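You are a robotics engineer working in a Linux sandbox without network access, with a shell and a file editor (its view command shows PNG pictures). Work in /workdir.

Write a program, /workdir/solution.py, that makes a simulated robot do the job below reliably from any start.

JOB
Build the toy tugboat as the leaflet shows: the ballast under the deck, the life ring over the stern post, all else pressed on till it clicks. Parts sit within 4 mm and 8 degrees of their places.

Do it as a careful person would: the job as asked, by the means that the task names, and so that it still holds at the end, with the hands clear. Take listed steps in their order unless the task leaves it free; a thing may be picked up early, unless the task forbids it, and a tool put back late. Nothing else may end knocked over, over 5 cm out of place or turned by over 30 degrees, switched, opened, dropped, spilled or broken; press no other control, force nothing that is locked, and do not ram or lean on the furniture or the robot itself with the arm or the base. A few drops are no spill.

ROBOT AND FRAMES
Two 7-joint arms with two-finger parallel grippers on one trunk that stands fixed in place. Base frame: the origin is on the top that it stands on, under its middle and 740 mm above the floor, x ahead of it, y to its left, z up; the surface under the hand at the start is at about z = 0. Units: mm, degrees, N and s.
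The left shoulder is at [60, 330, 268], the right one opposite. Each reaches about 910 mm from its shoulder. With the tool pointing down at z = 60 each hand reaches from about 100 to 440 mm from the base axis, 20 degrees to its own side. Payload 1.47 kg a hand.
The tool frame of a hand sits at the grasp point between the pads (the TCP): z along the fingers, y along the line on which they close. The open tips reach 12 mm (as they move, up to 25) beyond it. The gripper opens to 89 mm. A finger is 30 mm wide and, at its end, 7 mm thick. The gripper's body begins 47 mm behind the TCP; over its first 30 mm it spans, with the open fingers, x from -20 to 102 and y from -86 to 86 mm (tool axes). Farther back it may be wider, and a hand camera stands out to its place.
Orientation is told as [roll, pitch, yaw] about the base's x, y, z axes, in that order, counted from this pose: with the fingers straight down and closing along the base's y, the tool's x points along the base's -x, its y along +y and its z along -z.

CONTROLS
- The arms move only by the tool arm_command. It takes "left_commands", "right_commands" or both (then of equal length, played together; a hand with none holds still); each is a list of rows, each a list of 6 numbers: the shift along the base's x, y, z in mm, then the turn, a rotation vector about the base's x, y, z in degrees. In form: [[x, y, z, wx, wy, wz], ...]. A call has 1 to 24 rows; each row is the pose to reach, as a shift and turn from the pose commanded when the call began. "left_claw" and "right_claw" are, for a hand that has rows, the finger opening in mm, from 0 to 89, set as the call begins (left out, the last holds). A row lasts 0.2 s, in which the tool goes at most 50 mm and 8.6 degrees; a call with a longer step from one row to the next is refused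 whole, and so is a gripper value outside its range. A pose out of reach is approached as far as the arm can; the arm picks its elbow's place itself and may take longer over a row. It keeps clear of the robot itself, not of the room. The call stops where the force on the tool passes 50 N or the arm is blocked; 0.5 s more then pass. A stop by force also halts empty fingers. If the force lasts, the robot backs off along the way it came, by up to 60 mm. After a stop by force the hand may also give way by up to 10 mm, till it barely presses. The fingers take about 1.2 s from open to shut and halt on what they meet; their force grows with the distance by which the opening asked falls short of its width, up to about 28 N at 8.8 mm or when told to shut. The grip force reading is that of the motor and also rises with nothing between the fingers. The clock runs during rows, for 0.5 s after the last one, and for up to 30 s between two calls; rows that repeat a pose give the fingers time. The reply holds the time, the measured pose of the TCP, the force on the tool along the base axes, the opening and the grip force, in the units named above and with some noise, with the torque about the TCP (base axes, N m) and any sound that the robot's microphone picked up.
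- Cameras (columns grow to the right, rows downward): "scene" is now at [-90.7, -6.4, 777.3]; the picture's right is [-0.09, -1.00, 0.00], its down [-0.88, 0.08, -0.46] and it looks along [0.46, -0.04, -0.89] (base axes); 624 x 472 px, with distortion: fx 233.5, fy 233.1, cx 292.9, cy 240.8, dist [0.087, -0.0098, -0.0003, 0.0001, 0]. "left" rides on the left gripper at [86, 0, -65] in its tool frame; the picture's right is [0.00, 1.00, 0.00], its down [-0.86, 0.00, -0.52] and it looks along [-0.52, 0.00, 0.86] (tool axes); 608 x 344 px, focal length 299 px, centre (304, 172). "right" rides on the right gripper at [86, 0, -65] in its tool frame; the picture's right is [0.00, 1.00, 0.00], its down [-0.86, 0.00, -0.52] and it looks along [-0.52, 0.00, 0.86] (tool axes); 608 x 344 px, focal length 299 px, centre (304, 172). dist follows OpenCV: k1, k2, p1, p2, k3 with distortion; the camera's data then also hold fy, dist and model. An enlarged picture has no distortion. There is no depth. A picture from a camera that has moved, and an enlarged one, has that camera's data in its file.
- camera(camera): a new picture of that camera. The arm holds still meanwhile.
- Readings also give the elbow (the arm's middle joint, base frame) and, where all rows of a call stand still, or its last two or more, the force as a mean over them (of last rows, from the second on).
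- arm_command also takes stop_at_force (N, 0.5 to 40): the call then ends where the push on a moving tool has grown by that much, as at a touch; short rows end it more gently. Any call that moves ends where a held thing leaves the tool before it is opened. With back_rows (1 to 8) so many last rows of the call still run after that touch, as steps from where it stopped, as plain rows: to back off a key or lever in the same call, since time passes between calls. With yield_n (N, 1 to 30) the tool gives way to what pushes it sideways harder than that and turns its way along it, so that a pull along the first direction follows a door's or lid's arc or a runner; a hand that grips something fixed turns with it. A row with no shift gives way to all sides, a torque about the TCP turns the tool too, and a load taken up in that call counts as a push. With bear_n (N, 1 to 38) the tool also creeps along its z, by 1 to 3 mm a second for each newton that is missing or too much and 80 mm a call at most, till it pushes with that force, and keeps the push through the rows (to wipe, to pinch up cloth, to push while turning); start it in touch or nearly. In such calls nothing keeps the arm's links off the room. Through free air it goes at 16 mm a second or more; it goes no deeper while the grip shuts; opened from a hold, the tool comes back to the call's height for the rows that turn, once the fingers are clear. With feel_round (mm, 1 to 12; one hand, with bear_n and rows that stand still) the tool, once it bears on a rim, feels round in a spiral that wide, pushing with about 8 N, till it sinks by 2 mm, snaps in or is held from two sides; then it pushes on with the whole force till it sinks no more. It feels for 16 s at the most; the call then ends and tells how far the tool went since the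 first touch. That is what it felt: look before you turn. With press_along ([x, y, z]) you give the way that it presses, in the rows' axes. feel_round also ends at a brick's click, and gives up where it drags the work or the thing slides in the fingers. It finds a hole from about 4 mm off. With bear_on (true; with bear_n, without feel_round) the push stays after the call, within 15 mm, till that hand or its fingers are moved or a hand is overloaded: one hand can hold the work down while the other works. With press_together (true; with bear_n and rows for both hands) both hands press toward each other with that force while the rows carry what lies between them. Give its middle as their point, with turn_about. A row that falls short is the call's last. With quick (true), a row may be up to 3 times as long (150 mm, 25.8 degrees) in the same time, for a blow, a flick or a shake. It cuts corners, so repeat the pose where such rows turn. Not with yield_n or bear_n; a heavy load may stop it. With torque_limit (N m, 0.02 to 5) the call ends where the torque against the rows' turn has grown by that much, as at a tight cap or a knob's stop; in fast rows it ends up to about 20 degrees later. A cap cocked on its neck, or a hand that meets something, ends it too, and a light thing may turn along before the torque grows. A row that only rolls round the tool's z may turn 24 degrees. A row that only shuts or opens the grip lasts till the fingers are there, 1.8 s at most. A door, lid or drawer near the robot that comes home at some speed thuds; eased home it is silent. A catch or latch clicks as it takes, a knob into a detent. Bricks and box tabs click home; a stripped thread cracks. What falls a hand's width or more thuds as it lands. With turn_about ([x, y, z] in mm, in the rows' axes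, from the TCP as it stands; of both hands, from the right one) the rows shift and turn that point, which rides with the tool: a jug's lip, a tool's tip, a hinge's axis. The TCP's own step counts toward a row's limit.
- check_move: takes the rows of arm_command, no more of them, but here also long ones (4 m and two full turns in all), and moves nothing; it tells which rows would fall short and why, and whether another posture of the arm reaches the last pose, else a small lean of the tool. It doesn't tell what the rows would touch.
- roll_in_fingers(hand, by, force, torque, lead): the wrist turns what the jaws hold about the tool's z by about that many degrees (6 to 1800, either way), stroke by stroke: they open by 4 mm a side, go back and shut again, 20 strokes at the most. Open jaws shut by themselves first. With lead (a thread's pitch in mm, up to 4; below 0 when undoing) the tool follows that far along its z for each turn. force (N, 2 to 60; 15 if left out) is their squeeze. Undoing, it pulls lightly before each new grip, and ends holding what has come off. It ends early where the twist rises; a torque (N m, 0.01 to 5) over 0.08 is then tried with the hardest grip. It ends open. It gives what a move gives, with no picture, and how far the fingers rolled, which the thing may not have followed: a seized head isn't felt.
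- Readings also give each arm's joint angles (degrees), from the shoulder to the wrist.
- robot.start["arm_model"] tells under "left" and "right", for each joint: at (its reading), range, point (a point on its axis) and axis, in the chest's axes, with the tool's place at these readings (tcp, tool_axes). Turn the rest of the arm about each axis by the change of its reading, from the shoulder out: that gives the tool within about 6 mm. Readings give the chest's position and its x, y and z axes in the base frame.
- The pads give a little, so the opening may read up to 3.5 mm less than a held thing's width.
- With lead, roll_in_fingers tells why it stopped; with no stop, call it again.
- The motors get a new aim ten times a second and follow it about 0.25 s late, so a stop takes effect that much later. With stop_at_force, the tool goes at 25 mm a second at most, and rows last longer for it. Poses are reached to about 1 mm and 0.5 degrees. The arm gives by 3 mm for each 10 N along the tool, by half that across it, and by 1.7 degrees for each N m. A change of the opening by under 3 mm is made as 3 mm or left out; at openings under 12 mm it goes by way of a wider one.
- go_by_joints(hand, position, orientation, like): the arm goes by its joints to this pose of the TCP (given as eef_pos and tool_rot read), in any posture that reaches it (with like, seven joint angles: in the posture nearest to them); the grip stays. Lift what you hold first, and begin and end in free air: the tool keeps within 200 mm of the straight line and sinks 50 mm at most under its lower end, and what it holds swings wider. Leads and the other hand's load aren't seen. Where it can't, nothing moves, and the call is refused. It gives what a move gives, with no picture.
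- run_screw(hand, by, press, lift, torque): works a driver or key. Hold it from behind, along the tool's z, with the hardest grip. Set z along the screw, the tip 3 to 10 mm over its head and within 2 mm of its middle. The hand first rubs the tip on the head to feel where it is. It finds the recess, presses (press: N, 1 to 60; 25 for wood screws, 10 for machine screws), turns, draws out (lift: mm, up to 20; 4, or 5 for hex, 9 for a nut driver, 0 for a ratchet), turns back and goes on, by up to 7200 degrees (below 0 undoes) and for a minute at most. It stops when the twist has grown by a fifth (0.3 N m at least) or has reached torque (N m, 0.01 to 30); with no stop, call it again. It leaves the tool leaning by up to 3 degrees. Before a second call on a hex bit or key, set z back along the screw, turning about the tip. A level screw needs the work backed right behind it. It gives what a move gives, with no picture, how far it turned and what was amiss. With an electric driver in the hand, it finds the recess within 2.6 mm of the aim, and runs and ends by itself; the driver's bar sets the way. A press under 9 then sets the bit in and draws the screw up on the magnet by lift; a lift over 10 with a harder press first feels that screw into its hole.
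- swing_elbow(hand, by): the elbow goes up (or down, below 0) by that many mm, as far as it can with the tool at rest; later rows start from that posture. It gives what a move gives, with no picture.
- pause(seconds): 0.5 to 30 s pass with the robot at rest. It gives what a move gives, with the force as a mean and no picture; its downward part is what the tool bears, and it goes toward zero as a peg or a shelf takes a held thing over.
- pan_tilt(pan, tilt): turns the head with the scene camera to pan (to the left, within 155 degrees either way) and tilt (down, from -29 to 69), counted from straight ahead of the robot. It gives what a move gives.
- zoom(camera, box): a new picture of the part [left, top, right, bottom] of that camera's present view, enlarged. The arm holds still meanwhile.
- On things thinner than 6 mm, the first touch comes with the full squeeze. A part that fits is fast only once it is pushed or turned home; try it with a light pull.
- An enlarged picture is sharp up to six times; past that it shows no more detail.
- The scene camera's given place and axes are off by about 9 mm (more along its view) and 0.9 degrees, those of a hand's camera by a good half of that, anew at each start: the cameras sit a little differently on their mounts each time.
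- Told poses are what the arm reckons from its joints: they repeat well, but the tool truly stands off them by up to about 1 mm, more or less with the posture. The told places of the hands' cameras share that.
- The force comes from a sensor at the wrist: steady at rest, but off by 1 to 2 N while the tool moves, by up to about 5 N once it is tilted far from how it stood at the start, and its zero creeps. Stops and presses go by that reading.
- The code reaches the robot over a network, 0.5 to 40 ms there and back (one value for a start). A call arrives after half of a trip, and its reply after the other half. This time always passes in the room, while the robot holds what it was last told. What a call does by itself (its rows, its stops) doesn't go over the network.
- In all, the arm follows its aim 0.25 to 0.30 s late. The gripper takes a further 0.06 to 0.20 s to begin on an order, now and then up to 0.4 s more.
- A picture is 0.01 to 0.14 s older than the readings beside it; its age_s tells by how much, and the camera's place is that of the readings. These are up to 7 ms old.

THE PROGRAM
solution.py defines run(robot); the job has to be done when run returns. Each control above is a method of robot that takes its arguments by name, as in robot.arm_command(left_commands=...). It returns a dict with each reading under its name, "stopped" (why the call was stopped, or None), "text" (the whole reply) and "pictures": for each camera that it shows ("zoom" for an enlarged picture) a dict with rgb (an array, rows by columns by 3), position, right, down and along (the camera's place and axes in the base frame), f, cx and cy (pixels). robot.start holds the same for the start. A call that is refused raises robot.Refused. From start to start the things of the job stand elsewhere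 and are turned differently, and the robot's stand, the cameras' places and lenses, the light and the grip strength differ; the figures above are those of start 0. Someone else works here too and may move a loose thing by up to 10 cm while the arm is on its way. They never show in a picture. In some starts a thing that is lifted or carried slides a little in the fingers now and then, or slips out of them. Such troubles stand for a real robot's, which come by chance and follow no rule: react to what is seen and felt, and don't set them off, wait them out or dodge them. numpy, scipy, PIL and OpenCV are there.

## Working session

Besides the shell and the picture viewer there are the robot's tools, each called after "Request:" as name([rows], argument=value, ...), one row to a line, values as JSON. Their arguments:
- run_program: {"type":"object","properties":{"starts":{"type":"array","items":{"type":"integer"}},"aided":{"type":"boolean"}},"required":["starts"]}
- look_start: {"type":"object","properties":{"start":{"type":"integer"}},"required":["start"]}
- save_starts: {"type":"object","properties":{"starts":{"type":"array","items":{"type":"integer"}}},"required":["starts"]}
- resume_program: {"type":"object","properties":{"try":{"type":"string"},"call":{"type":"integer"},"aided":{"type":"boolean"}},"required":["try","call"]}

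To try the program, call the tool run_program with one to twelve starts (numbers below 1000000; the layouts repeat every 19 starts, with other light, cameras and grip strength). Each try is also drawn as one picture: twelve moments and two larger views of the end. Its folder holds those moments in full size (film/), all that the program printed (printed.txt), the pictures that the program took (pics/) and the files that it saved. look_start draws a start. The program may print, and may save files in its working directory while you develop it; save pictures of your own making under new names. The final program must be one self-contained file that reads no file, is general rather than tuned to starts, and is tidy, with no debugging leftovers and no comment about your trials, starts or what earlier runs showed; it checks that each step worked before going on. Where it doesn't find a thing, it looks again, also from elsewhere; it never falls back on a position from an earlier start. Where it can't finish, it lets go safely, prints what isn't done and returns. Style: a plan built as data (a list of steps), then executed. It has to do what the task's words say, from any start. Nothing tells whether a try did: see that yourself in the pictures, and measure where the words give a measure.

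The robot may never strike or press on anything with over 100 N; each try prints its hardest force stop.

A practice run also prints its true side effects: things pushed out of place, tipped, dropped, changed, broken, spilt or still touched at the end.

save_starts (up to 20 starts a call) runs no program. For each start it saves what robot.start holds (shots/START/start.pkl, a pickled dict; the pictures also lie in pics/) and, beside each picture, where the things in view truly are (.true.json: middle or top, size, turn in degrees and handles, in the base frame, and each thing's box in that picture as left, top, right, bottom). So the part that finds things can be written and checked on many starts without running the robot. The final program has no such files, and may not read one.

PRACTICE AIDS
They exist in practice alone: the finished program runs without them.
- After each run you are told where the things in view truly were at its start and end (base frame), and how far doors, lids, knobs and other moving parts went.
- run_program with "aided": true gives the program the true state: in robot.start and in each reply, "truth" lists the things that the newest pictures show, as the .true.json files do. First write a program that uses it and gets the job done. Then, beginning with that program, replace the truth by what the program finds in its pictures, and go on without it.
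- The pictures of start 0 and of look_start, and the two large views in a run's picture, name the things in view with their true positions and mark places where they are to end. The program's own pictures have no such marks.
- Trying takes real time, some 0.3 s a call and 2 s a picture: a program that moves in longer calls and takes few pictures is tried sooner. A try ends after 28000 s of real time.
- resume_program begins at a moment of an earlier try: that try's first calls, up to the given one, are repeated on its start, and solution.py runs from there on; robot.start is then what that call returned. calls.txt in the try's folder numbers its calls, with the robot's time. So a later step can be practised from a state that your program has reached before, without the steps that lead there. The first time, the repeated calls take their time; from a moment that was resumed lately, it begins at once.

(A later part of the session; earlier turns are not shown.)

View /tmp/m.png

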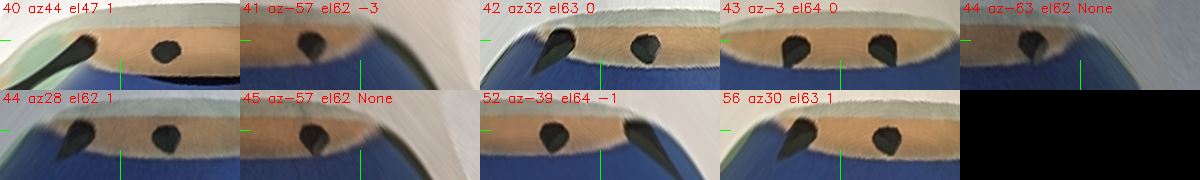

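```bash
cd /workdir && ls && cat build.sh && wc -l src/*.py && cat src/60_job.py
```

```text
build.sh
dev
mont.py
old
pics
runs
shots
show.py
solution.py
src
start0
#!/bin/sh
# usage: build.sh [dev]
cd /workdir
if [ "$1" = dev ]; then cat src/[1-6]*.py dev/dbg.py dev/hooks.py > solution.py; else cat src/[1-6]*.py > solution.py; fi
python3 -c "import solution" && rm -rf __pycache__
  176 src/10_geometry.py
   92 src/20_toy.py
  246 src/30_vision.py
   91 src/34_colours.py
   56 src/36_relief.py
   71 src/38_arm.py
  173 src/40_hand.py
  149 src/42_planning.py
  114 src/50_table.py
  589 src/60_job.py
 1757 total

# ---------------------------------------------------------------- getting about

PARKED = (380, 80, 350, 0, 0, 0)
LOOKOUTS = [(radius, bearing, 400, 0, -25, 0) for radius, bearing in ((270, 30), (470, -5), (330, -55), (250, -15))]


@dataclass
class Load:
    """A part in a hand; `held` is its pose in the tool's frame and `origin` where it lay."""
    hand: Hand
    part: Thing
    width: float
    held: np.ndarray
    origin: np.ndarray
    misses: int = 0

    @property
    def points(self):
        return carry(self.held, self.part.points)

    @property
    def pose(self):
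        return self.hand.pose @ self.held

    def tool_for(self, pose):
        return pose @ inverse(self.held)


class Mover:
    """Takes the hands over the table, one at a time."""

    def __init__(self, robot):
        readings = dict(robot.start)
        self.hands = [Hand(robot, readings, side) for side in ("left", "right")]
        self.table, self.load = Table(), None
        self.hints = {}    # where to look first for a thing that is lost

    def stance(self, hand, stance):
        """A stance of the left arm as a pose of either hand."""
        return hand.arm.poses(np.multiply(stance, [1, np.sign(hand.arm.foot[1]), 1, 1, 1, 1]))

    def is_parked(self, hand):
        return distance(hand.pose, self.stance(hand, PARKED)) < 30

    def park(self, hand):
        if self.is_parked(hand):
            return
        parked = self.stance(hand, PARKED)
        with suppress(Setback):
            self.travel(hand, parked)
        if not self.is_parked(hand):
            self.step(hand, raised(hand.pose, max(380 - hand.pose[2, 3], 0)), pace=25)
            hand.go_by_joints(parked)
        elif hand.swivel > 35:
            with suppress(Setback):
                hand.go_by_joints(parked)

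    def wake(self):
        """Raises the hands and turns their cameras outward."""
        for hand in self.hands:
            first = hand.arm.stances(hand.pose)
            wrist = -hand.arm.axes[0, 2] * hand.joints[6]
            first[3] = wrist + wrap(first[3] - wrist)
            self.step(hand, raised(hand.pose, max(340 - first[2], 0)), pace=25)
            first[2] = hand.pose[2, 3]
            hand.follow(hand.arm.poses(np.linspace(first, [*first[:3], 0, 0, 0], 200)))

    def clear(self):
        """Takes both hands out of the way."""
        for hand in sorted(self.hands, key=lambda hand: -abs(hand.pose[1, 3])):
            self.park(hand)

    def make_way(self, hand):
        for other in self.hands:
            if other is not hand:
                self.park(other)

    def outline(self, hand, gap=None, load=None):
        """The points of a hand and of what it holds, which may slide a little."""
        gap = min(round(hand.gap if gap is None else gap), 79)
        if load is None:
            load = self.load.points if self.load and self.load.hand is hand else np.zeros((0, 3))
        return np.vstack([finger_points(gap, 1.0)[::5], body_points(gap), load, load + [0, 0, 6]])

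    def find_way(self, hand, legs, relief):
        """A way for the first of some legs, if the arm can go them all.

        A leg is the pose at its end, the pose to which the tool sinks from there, and the hand's points."""
        start, marks, ways = hand.pose, [], []
        for end, goal, points in legs:
            found = routes(hand.arm, start, end, points, relief, self.table.top())[:3]
            way = next((way for way in found if hand.can([*marks, *way[::25], goal])), None)
            if way is None:
                return None
            start, marks, ways = goal, [*marks, *way[::25], goal], [*ways, way]
        return ways[0]

    def go(self, hand, way, end, claw=None):
        """Rises to a way, follows it and sinks to its end."""
        arrived = distance(hand.pose, way[0]) < 3 or not hand.move(way[0], pace=25)["stopped"]
        arrived = arrived and hand.follow(way, claw)
        arrived = arrived and (distance(hand.pose, end) < 3 or not hand.move(end, pace=25)["stopped"])
        self.check_load()
        if not arrived or distance(hand.pose, end) > 6:
            raise Setback(f"the {hand.side} hand fell short of its aim")
        with suppress(Setback):
            hand.lift_elbow()

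    def step(self, hand, end, pace):
        """A short, straight move."""
        stopped = hand.move(end, pace)["stopped"]
        self.check_load()
        if stopped or distance(hand.pose, end) > 4:
            raise Setback(f"the {hand.side} hand fell short of its aim")

    def travel(self, hand, end):
        way = self.find_way(hand, [(end, end, self.outline(hand))], self.table.relief())
        if way is None:
            raise Setback(f"the {hand.side} hand has no free way")
        self.go(hand, way, end)

    def visit(self, hand, poses, costs):
        """Goes to the best of some poses that the hand can get to."""
        self.make_way(hand)
        relief = self.table.relief()
        costs = costs + strain(hand.arm, poses, min(round(hand.gap), 79), relief)
        for pose in poses[np.argsort(costs)[:min(10, np.isfinite(costs).sum())]]:
            way = self.find_way(hand, [(pose, pose, self.outline(hand))], relief)
            if way is not None:
                return self.go(hand, way, pose)
        raise Setback(f"the {hand.side} hand can't get to where it has to")

    def look_at(self, hand, point, reach, twist=0, tilts=(-30, -15, 0), aside=0, leeway=180):
        poses = vantages(hand.arm, point, reach, tilts, aside)
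        off = np.abs(wrap(hand.arm.stances(poses)[:, 3] - twist))
        self.visit(hand, poses, np.where(off <= leeway, off / 12, np.inf))

    def hand_for(self, point):
        if self.load:
            return self.load.hand
        reaches = [np.linalg.norm((point - hand.arm.foot)[:2]) for hand in self.hands]
        costs = [abs(own - 380) + 3 * max(260 - other, 0) + 100 * self.is_parked(hand)
                 for hand, own, other in zip(self.hands, reaches, reaches[::-1])]
        return self.hands[np.argmin(costs)]

    def check_load(self):
        load = self.load
        if load and load.hand.gap < load.width - 4:
            self.load, self.hints[load.part] = None, load.pose
            load.hand.call("pause", seconds=2)
            raise Setback(f"the {load.part.name} slipped out of the fingers")


# ---------------------------------------------------------------- finding things

class Finder(Mover):
    """Keeps what is known of the table true."""

    sights = ()

    def survey(self):
        """Looks over the whole table."""
        sights = []
        for hand in [self.load.hand] if self.load else sorted(self.hands, key=self.is_parked):
            self.make_way(hand)
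            self.open_up(hand)
            for stance in LOOKOUTS:
                self.travel(hand, self.stance(hand, stance))
                sights.append(Sight(hand.look()))
        if not self.load:
            self.sights, self.table.unknown = sights, carve(sights)
        self.table.notice(sights, self.load and self.load.part)

    def open_up(self, hand):
        """Takes empty fingers out of the camera's view."""
        if not self.load and hand.gap < 80:
            hand.grip(89)

    def search(self, thing):
        """Makes sure that a thing's place is known: looks where it last was, then everywhere."""
        hint = self.hints.pop(thing, None)
        for twist in () if hint is None else (0, 90, -90):
            if thing not in self.table.places:
                hand = self.hand_for(hint[:3, 3])
                self.look_at(hand, hint[:3, 3] * [1, 1, 0], 350, twist, tilts=(-30, -15))
                self.open_up(hand)
                self.table.notice([Sight(hand.look())], self.load and self.load.part)
        if thing not in self.table.places:
            self.survey()
        if thing not in self.table.places:
            raise Setback(f"the {thing.name} is nowhere to be seen")

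    def lose(self, thing, why):
        self.hints[thing] = self.table.places.pop(thing)
        raise Setback(why)

    def hidden_by(self, thing):
        """The shapes that may hide a thing."""
        return self.table.around(thing) + ([(self.load.part.shape, self.load.pose)] if self.load else [])

    def locate(self, hand, part):
        """Measures a loose part closely from where the hand is, however it lies."""
        table, known = self.table, self.table.places[part]
        sight, guesses = Sight(hand.look()), []
        for _, pose in sight.sightings(part, table.floors(part)):
            if len(guesses) < 5 and all(angle_between(pose, other) > 35 for other in guesses):
                guesses.append(pose)
        view = hand.look(carry(guesses[0] if guesses else known, part.points), 12)
        others = table.around(part)
        fits = [measure_widely(view, part, known, others), *(measure(view, part, guess, others) for guess in guesses)]
        pose, share = max(fits, key=lambda found: found[1] + 0.06 * (lean_of(found[0]) < 1))
        if share < 0.6:
            self.lose(part, f"the {part.name} isn't where it was")
        if distance(pose, known) > 12:
            table.faced.discard(part)
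        yaws = range(360) if part.same_at is ANY_WAY else part.same_at
        table.places[part] = min((pose @ level(0, 0, 0, yaw) for yaw in yaws), key=lambda p: angle_between(p, known))
        table.notice([sight], part)

    def track_boat(self, hand, view=None):
        """Measures the boat anew: in a close picture if that will do, else in one of all of it. Gives that."""
        table = self.table
        boat, known, others = table.model(HULL), table.places[HULL], self.hidden_by(HULL)
        pose, share = measure(view, boat, known, others, 3.0) if view else (known, 0.0)
        if share < 0.75:
            view = hand.look(carry(known, boat.points), 10)
            pose, share = measure_widely(view, boat, known, others)
        if share < 0.65:
            self.lose(HULL, "the hull isn't where it was")
        table.places[HULL] = pose
        return view

    def calibrate(self, side):
        """Finds how a hand's camera sits on its mount, from the hull as seen in four ways."""
        hand = next(hand for hand in self.hands if hand.side == side)
        self.search(HULL)
        hull, views = self.table.places[HULL], []
        for twist, aside in ((-100, 0), (0, -90), (0, 90), (100, 0)):
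            self.look_at(hand, carry(hull, HULL.middle), 220, twist, (0,), aside)
            views.append(hand.look(carry(hull, HULL.points), 25))
        hand.mount = np.eye(4)
        pose, share = fit(views, HULL.shape, level(*hull[:2, 3], 0, yaw_of(hull)), [8, 8, FIXED, FIXED, FIXED, 5],
                          reaches=(16, 12, 8, 5, 3, 2, 1.2, 0.8, 0.6), mount=[4, 4, 4, 0.6, 0.6, 0.6])
        if share < 0.8:
            hand.mount = np.eye(4)
            self.lose(HULL, "the hull didn't show alike from all sides")
        self.table.places[HULL] = pose

    def chart(self):
        """Reads the survey's pictures again, now that the cameras are known."""
        hull = self.table.places[HULL]
        self.table.unknown, self.table.places = carve(self.sights), {HULL: hull}
        self.table.notice(self.sights, HULL)

    def face(self, part):
        """Goes round the sailor till its eyes show, and notes where it looks."""
        table = self.table
        hand = self.hand_for(table.places[part][:3, 3])
        for twist in (0, -70, -140, 70, 140):
            try:
                self.look_at(hand, carry(table.places[part], part.middle), 160, twist, (0, 15, 30), leeway=35)
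            except Setback:
                continue
            self.locate(hand, part)
            place = table.places[part]
            yaw = gaze(hand.look(carry(place, part.points), 2), place, table.around(part))
            if yaw is not None and lean_of(place) < 1:
                table.places[part] = level(*place[:3, 3], yaw)
                return table.faced.add(part)


# ---------------------------------------------------------------- taking and putting

class Builder(Finder):
    """Puts the parts on the boat."""

    def __init__(self, robot):
        super().__init__(robot)
        self.botched = []    # the grasps that came to nothing, as (hand, the tool's pose)

    def goal_sets(self, part, place, mount):
        """Where a part is to go: its seat; failing that, a free spot from which it can be taken better."""
        if mount:
            yield self.table.seats(part)
        spots = self.table.spots(part, place[:3, 3], [hand.arm.foot for hand in self.hands])
        upright = [level(0, 0, 0, yaw) for yaw in range(0, 360, 30)]
        for poses in (upright, [pose for pose in part.lyings if 45 < lean_of(pose) < 135][::2]):
            if spots and poses:
                yield [shifted(pose, (*spot, 0)) for spot in spots for pose in poses]

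    def above(self, part, goal):
        """A part's pose over a goal, clear of the boat."""
        lowest = carry(goal, part.points)[:, 2].min()
        return raised(goal, max(self.table.top() + 6 - lowest, part.entry + 22))

    def choose_grasp(self, part, mount):
        """The hand and grasp that suit a part's place and its goal best, with the way there."""
        place, grasps, relief = self.table.places[part], grasps_of(part), self.table.relief(part)
        takes = place @ np.array([grasp.tool for grasp in grasps])
        costs = {hand: grasp_strains(hand.arm, grasps, place, relief) + [grasp.cost for grasp in grasps]
                 + 0.7 * self.is_parked(hand) for hand in self.hands}
        for hand, botched in self.botched:
            costs[hand] += [2 * (distance(take, botched) < 15 and angle_between(take, botched) < 20) for take in takes]
        for goals in self.goal_sets(part, place, mount):
            options = [(*option, hand) for hand in self.hands
                       for option in transfers(hand.arm, grasps, costs[hand], goals, relief)]
            refused = []
            for cost, grasp, goal, hand in sorted(options, key=lambda option: option[0]):
                take, put = place @ grasp.tool, goal @ grasp.tool
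                if cost > 16 or len(refused) > 15:
                    break
                if any(hand is other and angle_between(take, a) < 16 and distance(put, b) < 50
                       and angle_between(put, b) < 31 for other, a, b in refused):
                    continue
                self.make_way(hand)
                carried = self.outline(hand, grasp.width, carry(inverse(grasp.tool), part.points))
                way = self.find_way(hand, [(raised(take, 60), take, self.outline(hand, grasp.width)),
                                           (self.above(part, goal) @ grasp.tool, put, carried)], relief)
                if way is not None:
                    return hand, grasp, way
                refused.append((hand, take, put))
        self.lose(part, f"no hand can take the {part.name} where it lies")

    def fetch(self, part, mount):
        table = self.table
        for hand in self.hands:
            if hand.swivel > 75:
                self.park(hand)
        hand, grasp, way = self.choose_grasp(part, mount)
        planned = table.places[part] @ grasp.tool
        self.go(hand, way, raised(planned, 60), grasp.width + OPEN_BY)
        self.locate(hand, part)
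        place = table.places[part]
        take = place @ grasp.tool
        if (distance(take, planned) > 15 or angle_between(take, planned) > 20
                or np.isinf(grasp_strains(hand.arm, [grasp], place, table.relief(part))[0])):
            raise Setback(f"the {part.name} needs another grasp")
        self.botched.append((hand, take))
        self.step(hand, raised(take, 45), pace=15)
        hand.touch(take, pace=2)
        pose, share = measure(hand.look(carry(place, part.points), 8), part, place, table.around(part), 3.0)
        if distance(hand.pose, take) > 2 or share < 0.55 or distance(pose, place) > 3:
            self.withdraw(hand)
            raise Setback(f"the fingers didn't get round the {part.name}")
        hand.grip(0)
        view = hand.look(carry(place, part.points), 8)
        pose, share = measure(view, part, pose, table.around(part), 2.0)
        if abs(hand.gap - grasp.width) > 1.6 or share < 0.5:
            self.let_go(hand, grasp.width + OPEN_BY)
            raise Setback(f"the fingers didn't close on the {part.name} as they should")
        self.load = Load(hand, part, grasp.width, inverse(view.tool) @ pose, table.places.pop(part))
        self.step(hand, raised(take, 60), pace=20)

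    def withdraw(self, hand):
        hand.move(raised(hand.pose, max(50, self.table.top() + 25 - hand.pose[2, 3])), pace=20)

    def let_go(self, hand, opening):
        hand.grip(opening)
        self.load = None
        self.withdraw(hand)

    def deliver(self, mount):
        """Takes the load to its seat; failing that, to a free spot or back to where it lay."""
        load, table = self.load, self.table
        hand, part, relief = load.hand, load.part, table.relief()
        grasp = Grasp(inverse(load.held), load.width, 0)
        for goals in chain(self.goal_sets(part, load.pose, mount and load.misses < 3), [[load.origin]]):
            options = transfers(hand.arm, [grasp], np.zeros(1), goals, relief)
            for _, _, goal in sorted(options, key=lambda option: option[0])[:8]:
                end = load.tool_for(self.above(part, goal))
                way = self.find_way(hand, [(end, load.tool_for(goal), self.outline(hand, load.width))], relief)
                if way is not None:
                    self.go(hand, way, end)
                    seated = HULL in table.places and distance(goal, table.seat(part)) < 1
                    return self.insert(inverse(table.places[HULL]) @ goal) if seated else self.put_down(goal)
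        raise Setback(f"there is no way on with the {part.name}")

    def follow_slip(self, view):
        """Measures where the load now sits in the fingers."""
        load = self.load
        pose, share = measure_slip(view, load.part, view.tool @ load.held, self.table.around(load.part))
        if share > 0.6:
            load.held = inverse(view.tool) @ pose

    def put_down(self, goal):
        load = self.load
        hand = load.hand
        self.follow_slip(hand.look(carry(load.pose, load.part.points), 12))
        self.step(hand, load.tool_for(raised(goal, 12)), pace=15)
        hand.touch(load.tool_for(raised(goal, -10)), pace=1)
        self.check_load()
        self.table.places[load.part] = goal
        self.let_go(hand, load.width + OPEN_BY)

    def offset(self, on_hull):
        """Measures the load and what it is to sit on in one picture. Gives how far it is from its seat."""
        load, table = self.load, self.table
        hand, part = load.hand, load.part
        self.check_load()
        view = hand.look(np.vstack([carry(pose, part.points) for pose in (load.pose, table.seat(part))]), 22)
        self.follow_slip(view)
        if part is not DECK:
            self.track_boat(hand, view)
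        return (load.pose - table.places[HULL] @ on_hull)[:3, 3]

    def insert(self, on_hull):
        """Lowers the load onto its seat, presses it home and lets go."""
        load, table = self.load, self.table
        hand, part = load.hand, load.part

        def over_seat(height):
            return load.tool_for(raised(table.places[HULL] @ on_hull, height))

        height, before = load.pose[2, 3] - part.seat[2], table.places[HULL]
        if part is DECK:
            self.step_aside(hand)
        self.follow_slip(hand.look(carry(load.pose, part.points), 12))
        self.track_boat(hand)
        if distance(table.places[HULL], before) > 25 or angle_between(table.places[HULL], before) > 10:
            raise Setback("the hull has been moved")
        self.step(hand, over_seat(height), pace=25)
        self.step(hand, over_seat(part.entry + 10), pace=15)
        if np.linalg.norm(self.offset(on_hull)[:2]) > 6:
            raise Setback("the hull has been moved")
        self.step(hand, over_seat(part.entry + 3), pace=5)
        clicks, idle = hand.clicks, hand.force
        if not self.work_in(on_hull):
            load.misses += 1
            hand.move(raised(hand.pose, part.entry + 10), pace=8)
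            self.check_load()
            raise Setback(f"the {part.name} didn't go onto its seat")
        if part.clicks and hand.clicks <= clicks:
            self.press(hand, idle, (18, 24, 29))
        self.let_go(hand, load.width + 7)
        table.places[part] = table.places[HULL] @ on_hull
        if hand.clicks > clicks:
            table.add_to_boat(part)

    def step_aside(self, hand):
        """Takes the load out of the way between the camera and the hull."""
        sides = np.array([hand.pose @ frame((0, side, 0)) for side in (-70, 70)])
        self.step(hand, sides[np.argmin(strain(hand.arm, sides, self.load.width, self.table.relief()))], pace=40)

    def work_in(self, on_hull):
        """Lowers the load and stirs it where it catches. Gives whether it has come to rest on its seat."""
        hand, radii, lowest = self.load.hand, [0.8, 1.5, 2.2, 3.0], self.load.part.entry + 10
        while radii:
            hand.touch(raised(hand.aim, -lowest - 6))
            *aside, height = self.offset(on_hull)
            if height < 3 or np.hypot(*aside) > 4:
                return abs(height) < 3 and np.hypot(*aside) < 4
            hand.stir(radii[0] if height < lowest - 0.7 else radii.pop(0))
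            lowest = min(lowest, height)
        return False

    def press(self, hand, idle, forces):
        """Pushes harder and harder till it clicks or the fingers slide, then eases off."""
        clicks, height = hand.clicks, hand.pose[2, 3]
        for force in forces:
            hand.bear(force, idle)
            if hand.clicks > clicks or hand.pose[2, 3] < height - 6:
                break
        hand.bear(2, idle)

    def press_from_above(self, hand, part):
        """Presses a part home with the tips of the shut fingers."""
        table = self.table
        crown = frame(carry(table.seat(part), (12, 0, 14) if part is DECK else (0, 0, part.height)))
        twist, tilt = grid(np.arange(-150, 151, 15), (-14, -7, 0, 7, 14, 21, 28)).T
        poses = hand.arm.poses(np.c_[np.tile(hand.arm.stances(crown)[:3], (len(twist), 1)), twist, tilt, 0 * tilt])
        tips = np.c_[np.sign(tilt) * (FINGER_WIDTH / 2 - 1), 0 * tilt, 0 * tilt + finger_reach(0)]
        poses[:, :3, 3] -= (poses[:, :3, :3] @ tips[..., None])[..., 0]
        costs = strain(hand.arm, raised(poses, 1), 0, table.relief())
        before = table.places[HULL]
        hand.grip(0)
        self.visit(hand, raised(poses, 45), costs + np.abs(twist - hand.arm.stances(hand.pose)[3]) / 60)
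        goal = raised(hand.pose, -45)
        self.check_seat(hand, part)
        goal = table.places[HULL] @ inverse(before) @ goal
        self.step(hand, raised(goal, 8), pace=15)
        clicks, idle = hand.clicks, hand.force
        if hand.touch(raised(goal, -4)):
            self.press(hand, idle, (20, 29, 36, 42, 45))
        self.withdraw(hand)
        self.check_seat(hand, part)
        if hand.clicks <= clicks:
            print(f"The {part.name} made no click.")

    def check_seat(self, hand, part):
        """Makes sure that a part which has been put on the boat shows on its seat."""
        table = self.table
        on_hull = inverse(table.places[HULL]) @ table.places[part]
        view = self.track_boat(hand)
        table.places[part], share = measure(view, part, table.places[HULL] @ on_hull, table.around(part), 3.0)
        if share < 0.5 or not table.is_seated(part):
            self.lose(part, f"the {part.name} isn't on its seat")

    def secure(self, part):
        """Adds a part that is on its seat to the boat; if it has still to click, presses it home first."""
        seat = self.table.seat(part)
        hand = min(self.hands, key=lambda hand: distance(hand.pose, seat))
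        if distance(hand.pose, seat) > 130:
            hand = self.hand_for(seat[:3, 3])
            self.look_at(hand, seat[:3, 3], 200)
        self.check_seat(hand, part)
        if part.clicks:
            self.press_from_above(hand, part)
        self.table.add_to_boat(part)

    def mount(self, part):
        table = self.table
        for turn in range(5):
            self.search(HULL)
            ready = True
            if not self.load:
                self.search(part)
                if table.is_seated(part):
                    return self.secure(part)
                if part is SAILOR and part not in table.faced and lean_of(table.places[part]) < 1:
                    self.face(part)
                    ready = part in table.faced or turn > 1
                self.fetch(part, ready)
            self.deliver(ready)
            if part in table.mounted:
                return
        raise Setback(f"the {part.name} can't be taken to its seat")

    def inspect(self):
        """Looks at the boat from its sides till every part above the ballast has shown on its seat."""
        table, unseen = self.table, PARTS[1:]
        self.search(HULL)
        hand = self.hand_for(table.places[HULL][:3, 3])
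        for twist in (0, -80, 80):
            self.look_at(hand, carry(table.places[HULL], (0, 0, 60)), 230, twist, tilts=(15, 25))
            self.open_up(hand)
            view = self.track_boat(hand)
            fits = {part: measure(view, part, table.seat(part), table.around(part), 2.0) for part in unseen}
            unseen = [part for part, (pose, share) in fits.items()
                      if share < 0.7 or distance(pose, table.seat(part)) > 3]
            if not unseen:
                return
        print("Not seen on its seat:", ", ".join(part.name for part in unseen))

    def give_up(self):
        """Puts down what is in the hand and takes the hands away."""
        with suppress(*TROUBLES):
            if self.load:
                self.deliver(mount=False)
        if self.load:
            hand, width = self.load.hand, self.load.width
            hand.touch(raised(hand.pose, -hand.pose[2, 3]), pace=2)
            self.let_go(hand, width + OPEN_BY)
        with suppress(*TROUBLES):
            self.clear()


# ---------------------------------------------------------------- the plan

TROUBLES = (Setback, ArithmeticError, LookupError, ValueError, cv2.error)
TRIES = 12
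PLAN = [
    (Builder.wake,),
    (Builder.clear,),
    (Builder.survey,),
    (Builder.calibrate, "right"),
    (Builder.calibrate, "left"),
    (Builder.chart,),
    *((Builder.mount, part) for part in PARTS),
    (Builder.inspect,),
    (Builder.clear,),
]


def run(robot):
    builder = Builder(robot)
    for action, *arguments in PLAN:
        for _ in range(TRIES):
            try:
                action(builder, *arguments)
                break
            except TROUBLES as trouble:
                print(f"Setback: {trouble}.")
        else:
            builder.give_up()
            left = [part.name for part in PARTS if part not in builder.table.mounted]
            print(f"Gave up at the step '{action.__name__}'. Not on the boat: {', '.join(left) or 'nothing'}.")
            return
    print("The tugboat is built.")
```

```bash
cd /workdir && cat src/40_hand.py src/42_planning.py
```

```text
# ---------------------------------------------------------------- moving a hand

class Setback(Exception):
    """Something didn't go as planned. The step is taken up anew."""


class Hand:
    """One arm with its gripper and camera."""

    def __init__(self, robot, readings, side):
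        self.robot, self.readings, self.side = robot, readings, side
        self.arm, self.mount, self.clicks = Arm(robot.start, side), np.eye(4), 0
        self.bias_shift, self.bias_turn = np.zeros(3), np.eye(3)
        self.learn_bias(View(robot.start["pictures"][side], self), 1.0)
        self.aim = self.pose

    def reading(self, name):
        return np.array(self.readings[f"{self.side}_{name}"], float)

    @property
    def gap(self):
        return float(self.reading("finger_gap"))

    @property
    def joints(self):
        return self.reading("joint angles")

    @property
    def swivel(self):
        """How far the upper arm is rolled out of the posture with the elbow up."""
        return abs(self.joints[2])

    @property
    def force(self):
        return self.reading("force")

    @property
    def pose(self):
        """The TCP, reckoned as the camera's place is."""
        pose = np.eye(4)
        turn = Rotation.from_euler("xyz", self.reading("tool_rot"), degrees=True).as_matrix()
        pose[:3, :3] = self.bias_turn @ turn @ DOWN[:3, :3]
        pose[:3, 3] = self.reading("eef_pos") + self.bias_shift
        return pose

    def learn_bias(self, view, weight):
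        off = view.tool @ inverse(self.pose)
        self.bias_shift = self.bias_shift + weight * (view.tool - self.pose)[:3, 3]
        self.bias_turn = frame(turn=weight * turn_of(off))[:3, :3] @ self.bias_turn

    def call(self, control, **arguments):
        try:
            reply = getattr(self.robot, control)(**arguments)
        except self.robot.Refused as refusal:
            raise Setback(f"the robot refused {control}: {refusal}") from refusal
        self.readings.update({key: value for key, value in reply.items() if key != "pictures"})
        heard = " ".join(line for line in reply["text"].splitlines() if line.startswith("heard"))
        self.clicks += heard.count("snap") - heard.count("pop")
        return reply

    def command(self, rows, claw=None, **options):
        options[f"{self.side}_commands"] = np.round(rows, 3).tolist()
        if claw is not None:
            options[f"{self.side}_claw"] = float(claw)
        reply = self.call("arm_command", **options)
        self.aim = self.aim_after(rows[-1])
        miss = self.row_to(self.pose)
        astray = reply["stopped"] or "bear_n" in options or np.linalg.norm(miss) > 2
        self.aim = self.aim_after(miss * (1 if astray else 0.3))
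        return reply

    def aim_after(self, row):
        """Rows count from the pose last commanded, which the tool misses a little, anew each time."""
        return frame(self.aim[:3, 3] + row[:3], turn_of(frame(turn=row[3:]) @ self.aim))

    def row_to(self, goal):
        return np.r_[goal[:3, 3] - self.aim[:3, 3], turn_of(goal @ inverse(self.aim))]

    def move(self, goal, pace=40.0, claw=None, **options):
        """Goes straight to a pose at `pace` mm a row. Gives the reply."""
        while True:
            row = self.row_to(goal)
            count = int(max(np.linalg.norm(row[:3]) / pace, np.linalg.norm(row[3:]) / 8.0)) + 1
            reply = self.command([row * (k + 1) / count for k in range(min(count, 24))], claw, **options)
            if count <= 24 or reply["stopped"] or np.linalg.norm(self.row_to(goal)) > np.linalg.norm(row) - 1:
                return reply

    def rows_through(self, poses):
        """The rows of one call that lead through poses; their turn may pass half a circle."""
        rows = np.array([self.row_to(pose) for pose in poses])
        for before, row in zip(rows, rows[1:]):
            if np.linalg.norm(row[3:] - before[3:]) > 180:
                row[3:] -= 360 * unit(row[3:])
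        return rows

    def follow(self, path, claw=None):
        """Goes along finely spaced poses as fast as rows allow. Gives whether it got to the end."""
        while True:
            rows, chosen, last = self.rows_through(path), [], np.zeros(6)
            for k, row in enumerate(rows):
                ahead = rows[min(k + 1, len(rows) - 1)] - last
                if k == len(rows) - 1 or np.linalg.norm(ahead[:3]) > 46 or np.linalg.norm(ahead[3:]) > 8.3:
                    chosen, last = chosen + [k], row
            chosen = chosen[:24]
            reply = self.command(rows[chosen], claw)
            if reply["stopped"] or distance(self.pose, path[chosen[-1]]) > 8:
                return False
            path = path[chosen[-1] + 1:]
            if not len(path):
                return True

    def can(self, poses):
        rows = np.round(self.rows_through(poses), 3).tolist()
        return "every row is in reach" in self.call("check_move", **{f"{self.side}_commands": rows})["text"]

    def bear(self, force, idle):
        """Pushes down with that force over the `idle` reading. Makes up for the arm's give, which shoves sideways."""
        felt, rows = self.force - idle, np.zeros((4, 6))
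        outward = unit((self.pose[:3, 3] - self.arm.foot) * [1, 1, 0])
        rows[:, :3] = np.outer((0.5, 0.8, 1, 1), 0.15 * (felt * [1, 1, 0] - (force - felt[2]) * outward))
        if idle[2] + force <= 38:
            return self.command(rows, bear_n=float(max(idle[2] + force, 1)), press_along=[0, 0, -1])
        rows[:, 2] = np.multiply((0.5, 0.8, 1, 1), -0.25 * min(force - felt[2], 8))
        return self.command(rows)

    def touch(self, goal, pace=0.75):
        """Creeps toward a pose. Gives whether the tool met something on the way."""
        return bool(self.move(goal, pace, stop_at_force=3)["stopped"])

    def stir(self, radius):
        """Circles three times while pushing down lightly."""
        steps = np.arange(1, 25)
        rows = np.zeros((len(steps), 6))
        rows[:, :2] = circle(radius, corners=8)[steps % 8] * np.minimum(np.minimum(steps, 24 - steps) / 4, 1)[:, None]
        rows[:, 2] = -np.minimum(0.4 * steps, 1 + 0.04 * steps)
        self.command(rows, stop_at_force=10)

    def go_by_joints(self, goal):
        """Goes through free air to a pose, in the posture with the elbow up."""
        angles = Rotation.from_matrix((goal @ DOWN)[:3, :3]).as_euler("xyz", degrees=True)
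        self.call("go_by_joints", hand=self.side, position=goal[:3, 3].tolist(), orientation=angles.tolist(),
                  like=self.arm.solve(goal[None])[0][0].tolist())
        self.aim = self.pose

    def lift_elbow(self):
        """Brings an elbow that has sagged sideways back up."""
        joints, _ = self.arm.solve(self.pose[None])
        sag = self.arm.forward(joints)[1][0, 3, 2] - self.reading("elbow")[2]
        if sag > 35 and self.swivel < 85:
            self.call("swing_elbow", hand=self.side, by=float(sag))

    def grip(self, opening):
        return self.command([np.zeros(6)], opening)

    def look(self, at=None, size=None):
        """A picture; with points `at`, enlarged so that they and `size` mm around them fill it."""
        if at is None:
            view = View(self.call("camera", camera=self.side)["pictures"][self.side], self)
        else:
            lens = self.robot.start["pictures"][self.side]
            whole = np.array(lens["rgb"].shape[1::-1], float)
            local = carry(inverse(self.pose @ CAMERA_MOUNT @ self.mount), np.atleast_2d(at))
            depth = np.maximum(local[:, 2:], 40.0)
            pixels, rim = local[:, :2] / depth * lens["f"] + [lens["cx"], lens["cy"]], size / depth * lens["f"]
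            low, high = np.clip((pixels - rim).min(0), 0, whole), np.clip((pixels + rim).max(0), 0, whole)
            extent = whole * np.clip(((high - low) / whole).max(), 0.2, 0.98)
            corner = np.clip((low + high - extent) / 2, 0, whole - extent)
            reply = self.call("zoom", camera=self.side, box=np.r_[corner, corner + extent].round(2).tolist())
            view = View(reply["pictures"]["zoom"], self)
        self.learn_bias(view, 0.3)
        return view


# ---------------------------------------------------------------- choosing grasps and ways

OPEN_BY = 8.0    # how much wider than a part the fingers stand on their way to it
PAD_SETTINGS = [(0, 0), (180, 0), *product((-14, -7, 7, 14), (3,)),
                *product((-28, -21, -14, 14, 21, 28, *range(45, 180, 15), *range(-165, -30, 15)), (11,))]


@lru_cache(None)
def finger_points(gap, margin):
    """Points on both fingers, from closed on `gap` to opened a little, in the tool's frame."""
    back, x, out, side = grid((0, 4, 9, 15, 22, 30, 40), np.linspace(-1, 1, 9), (0, 0.5, 1), (-1, 1)).T
    y = gap / 2 + out * (OPEN_BY / 2 + 7 + 0.4 * back + margin)
    return np.c_[x * (FINGER_WIDTH / 2 + margin), side * y, finger_reach(gap) - back]


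@lru_cache(None)
def body_points(gap):
    """Points on the gripper's links, body and camera and on the wrist, in the tool's frame."""
    half = max(58.0, (gap + OPEN_BY) / 2 + 42)
    return np.vstack([grid((-15, 15), (-half + 14, -gap / 2 - 12, gap / 2 + 12, half - 14), (-28,)),
                      grid((-20, 0, 20), np.linspace(-half, half, 11), (-47, -77)),
                      grid((40, 56, 72, 88, 104), (-30, -10, 10, 30), (-45, -72, -100)),
                      *(np.c_[circle(45, corners=14), np.full(14, z)] for z in (-100, -135, -170, -210, -250))])


def strain(arm, poses, gap, relief):
    """How ill poses suit an arm with its fingers `gap` apart: without end where it falls short or hits a thing."""
    fingers, body = carry(poses, finger_points(gap, -0.5)), carry(poses, body_points(gap))
    free = (relief.headroom(relief.exact, fingers) > 0.4) & (relief.headroom(relief.spread, body) > 5)
    costs = np.full(len(poses), np.inf)
    if not free.any():
        return costs
    poses, body = poses[free], body[free]
    joints, shortfall = arm.solve(poses)
    radius = arm.stances(poses)[:, 0]
    slack = np.minimum(joints - arm.limits[:, 0], arm.limits[:, 1] - joints)
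    other_foot = np.linalg.norm(poses[:, :2, 3] - arm.foot[:2] * [1, -1], axis=1)
    cost = (0.08 * np.degrees(np.arccos(np.clip(-poses[:, 2, 2], -1, 1))) + 0.5 * (joints[:, 6] / 90) ** 2
            + np.maximum(radius - 580, 0) / 60 + np.maximum(240 - other_foot, 0) ** 2 / 600
            + np.maximum(8 - slack[:, :6].min(1), 0) / 3
            + sum(price * (relief.headroom(relief.exact, carry(poses, finger_points(gap, margin))) < 0.4)
                  for margin, price in ((1.0, 4.0), (4.0, 1.5)))
            + 1.5 * (relief.headroom(relief.wide, body) < 15))
    clear = relief.headroom(relief.wide, arm.forearm(joints)) > 55
    costs[free] = np.where((shortfall < 1) & (slack[:, 6] > 12) & clear, cost, np.inf)
    return costs


def pad_place(part, grip, tilt, play):
    """Where the finger tips go on a grip's strip for a tilted tool, as (sideways, height), and how long a stretch
    of it lies within `play` of the pads' middle. Their corners stay off whatever the part could rest on."""
    sine, cosine = np.sin(np.radians(tilt)), np.cos(np.radians(tilt))
    ahead, across = np.array([sine, -cosine]), np.array([cosine, sine])
    rise = FINGER_WIDTH / 2 * abs(sine)
    tips = grid(np.arange(-16, 17), grip.low + rise + np.arange(-24, grip.high - grip.low + 12))
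    corners = tips[:, None] + np.outer((-0.5, 0.5), FINGER_WIDTH * across)
    allowed = np.ones(len(tips), bool)
    if abs(tilt) <= 90:
        allowed &= corners[..., 1].min(1) >= grip.low - 0.01
    if abs(tilt) > 90:
        allowed &= corners[..., 1].max(1) <= part.height - 1
    if 30 < abs(tilt) < 150:
        allowed &= (np.sign(tilt) * corners[..., 0]).max(1) <= np.abs(part.points[:, :2]).max(0).min() - 1
    strip = grid((0,), np.arange(grip.low + 0.25, grip.high, 0.5)) - tips[:, None]
    depth, side = -strip @ ahead, strip @ across
    covered = (depth >= 4 * sine ** 2) & (depth <= 30) & (np.abs(side) <= play + 0.1)
    stretch = np.minimum(0.5 * covered.sum(1), 16) * allowed
    best = np.argmax(stretch - 0.04 * (np.abs(side) * covered).max(1) - 0.03 * (depth * covered).max(1))
    return tips[best], stretch[best]


@dataclass(frozen=True, eq=False)
class Grasp:
    tool: np.ndarray    # the tool's pose in the part's frame
    width: float
    cost: float


@lru_cache(None)
def grasps_of(part):
    grasps = []
    for grip, (tilt, play) in product(part.grips, PAD_SETTINGS):
        (sideways, height), stretch = pad_place(part, grip, tilt, play)
        tool = frame((sideways, 0, height), (0, -tilt, 0)) @ DOWN @ frame((0, 0, -finger_reach(grip.width)))
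        if stretch >= 3.5:
            cost = 1.5 * (1 - stretch / min(16, grip.high - grip.low)) + 0.04 * play
            grasps += [Grasp(level(grip.x, 0, 0, yaw) @ tool, grip.width, cost) for yaw in grip.yaws]
    return grasps


def grasp_strains(arm, grasps, poses, relief):
    """The strain of each grasp on a part in the pose that goes with it."""
    tools = poses @ np.array([grasp.tool for grasp in grasps])
    widths, costs = np.array([grasp.width for grasp in grasps]), np.full(len(grasps), np.inf)
    sensible = (tools[:, 2, 2] < -0.05) & (np.abs(tools[:, 2, 1]) < 0.4)
    for width in set(widths[sensible]):
        chosen = sensible & (widths == width)
        costs[chosen] = strain(arm, tools[chosen], width, relief) + 10 * np.abs(tools[chosen, 2, 1])
    return costs


def transfers(arm, grasps, costs, goals, relief):
    """The best ways for grasps to take a part to one of the goals, as (cost, grasp, goal)."""
    goals, able = np.array(goals), np.flatnonzero(np.isfinite(costs))
    pairs = grid(able, range(len(goals))).astype(int)
    if not len(pairs):
        return []
    tools = goals[pairs[:, 1]] @ np.array([grasp.tool for grasp in grasps])[pairs[:, 0]]
    order = np.argsort(costs[pairs[:, 0]] + 4 * (1 + tools[:, 2, 2]) + (arm.stances(tools)[:, 3] / 130) ** 2)
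    found = []
    for batch in np.array_split(pairs[order[:6000]], 1 + min(len(pairs), 6000) // 500):
        totals = costs[batch[:, 0]] + grasp_strains(arm, [grasps[k] for k in batch[:, 0]], goals[batch[:, 1]], relief)
        found += [(total, grasps[k], goals[j]) for total, (k, j) in zip(totals, batch) if total < np.inf]
        if len(found) > 150:
            break
    return found


def routes(arm, start, end, points, relief, floor):
    """Ways from pose to pose on which the tool's points pass over everything and over `floor`; the best first."""
    first, last = arm.stances(np.array([start, end]))
    t = np.linspace(0, 1, 41)
    line = start[:2, 3] + np.outer(t, end[:2, 3] - start[:2, 3]) - arm.foot[:2]
    straight, found = np.linspace(first, last, len(t)), []
    straight[:, 0], straight[:, 1] = np.hypot(*line.T), np.degrees(np.arctan2(line[:, 1], line[:, 0]))
    for middle_radius in (None, 240, 320, 420, 520):
        stances = straight.copy() if middle_radius is None else np.linspace(first, last, len(t))
        if middle_radius is not None:
            stances[:, 0] += (middle_radius - stances[:, 0]) * np.minimum(1, 1.3 * np.sin(np.pi * t))
        along = np.r_[0, np.cumsum(np.linalg.norm(np.diff(arm.poses(stances)[:, :2, 3], axis=0), axis=1))]
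        swept = carry(arm.poses(stances), points)
        needed = stances[:, 2] + (np.maximum(relief.under(relief.spread, swept) + 15, floor) - swept[..., 2]).max(1)
        needed = np.maximum(needed, np.maximum(np.r_[needed[1:], 0], np.r_[0, needed[:-1]]))
        apart = np.abs(along - along[:, None]) + 100 * np.abs(t - t[:, None])
        stances[:, 2] = np.maximum(stances[:, 2], (needed - apart + np.minimum(apart, 30)).max(1))
        joints, shortfall = arm.solve(arm.poses(stances[::2]))
        if shortfall.max() < 1 and relief.headroom(relief.wide, arm.forearm(joints)).min() > 55:
            fine = np.transpose([np.interp(np.linspace(0, 1, 201), t, column) for column in stances.T])
            found.append((along[-1] + 3 * stances[:, 2].max(), arm.poses(fine)))
    return [way for _, way in sorted(found, key=lambda route: route[0])]


def vantages(arm, point, reach, tilts, aside):
    """Poses of the tool from which its camera has a point before it, `reach` away and clear of the fingers."""
    twist, tilt = grid(np.arange(-150, 151, 15), tilts).T
    poses = arm.poses(np.c_[np.tile(arm.stances(frame(point))[:3], (len(twist), 1)), twist, tilt, 0 * tilt])
    poses[:, :3, 3] -= poses[:, :3, :3] @ carry(CAMERA_MOUNT, (aside, -0.1 * reach, reach))
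    return poses
```

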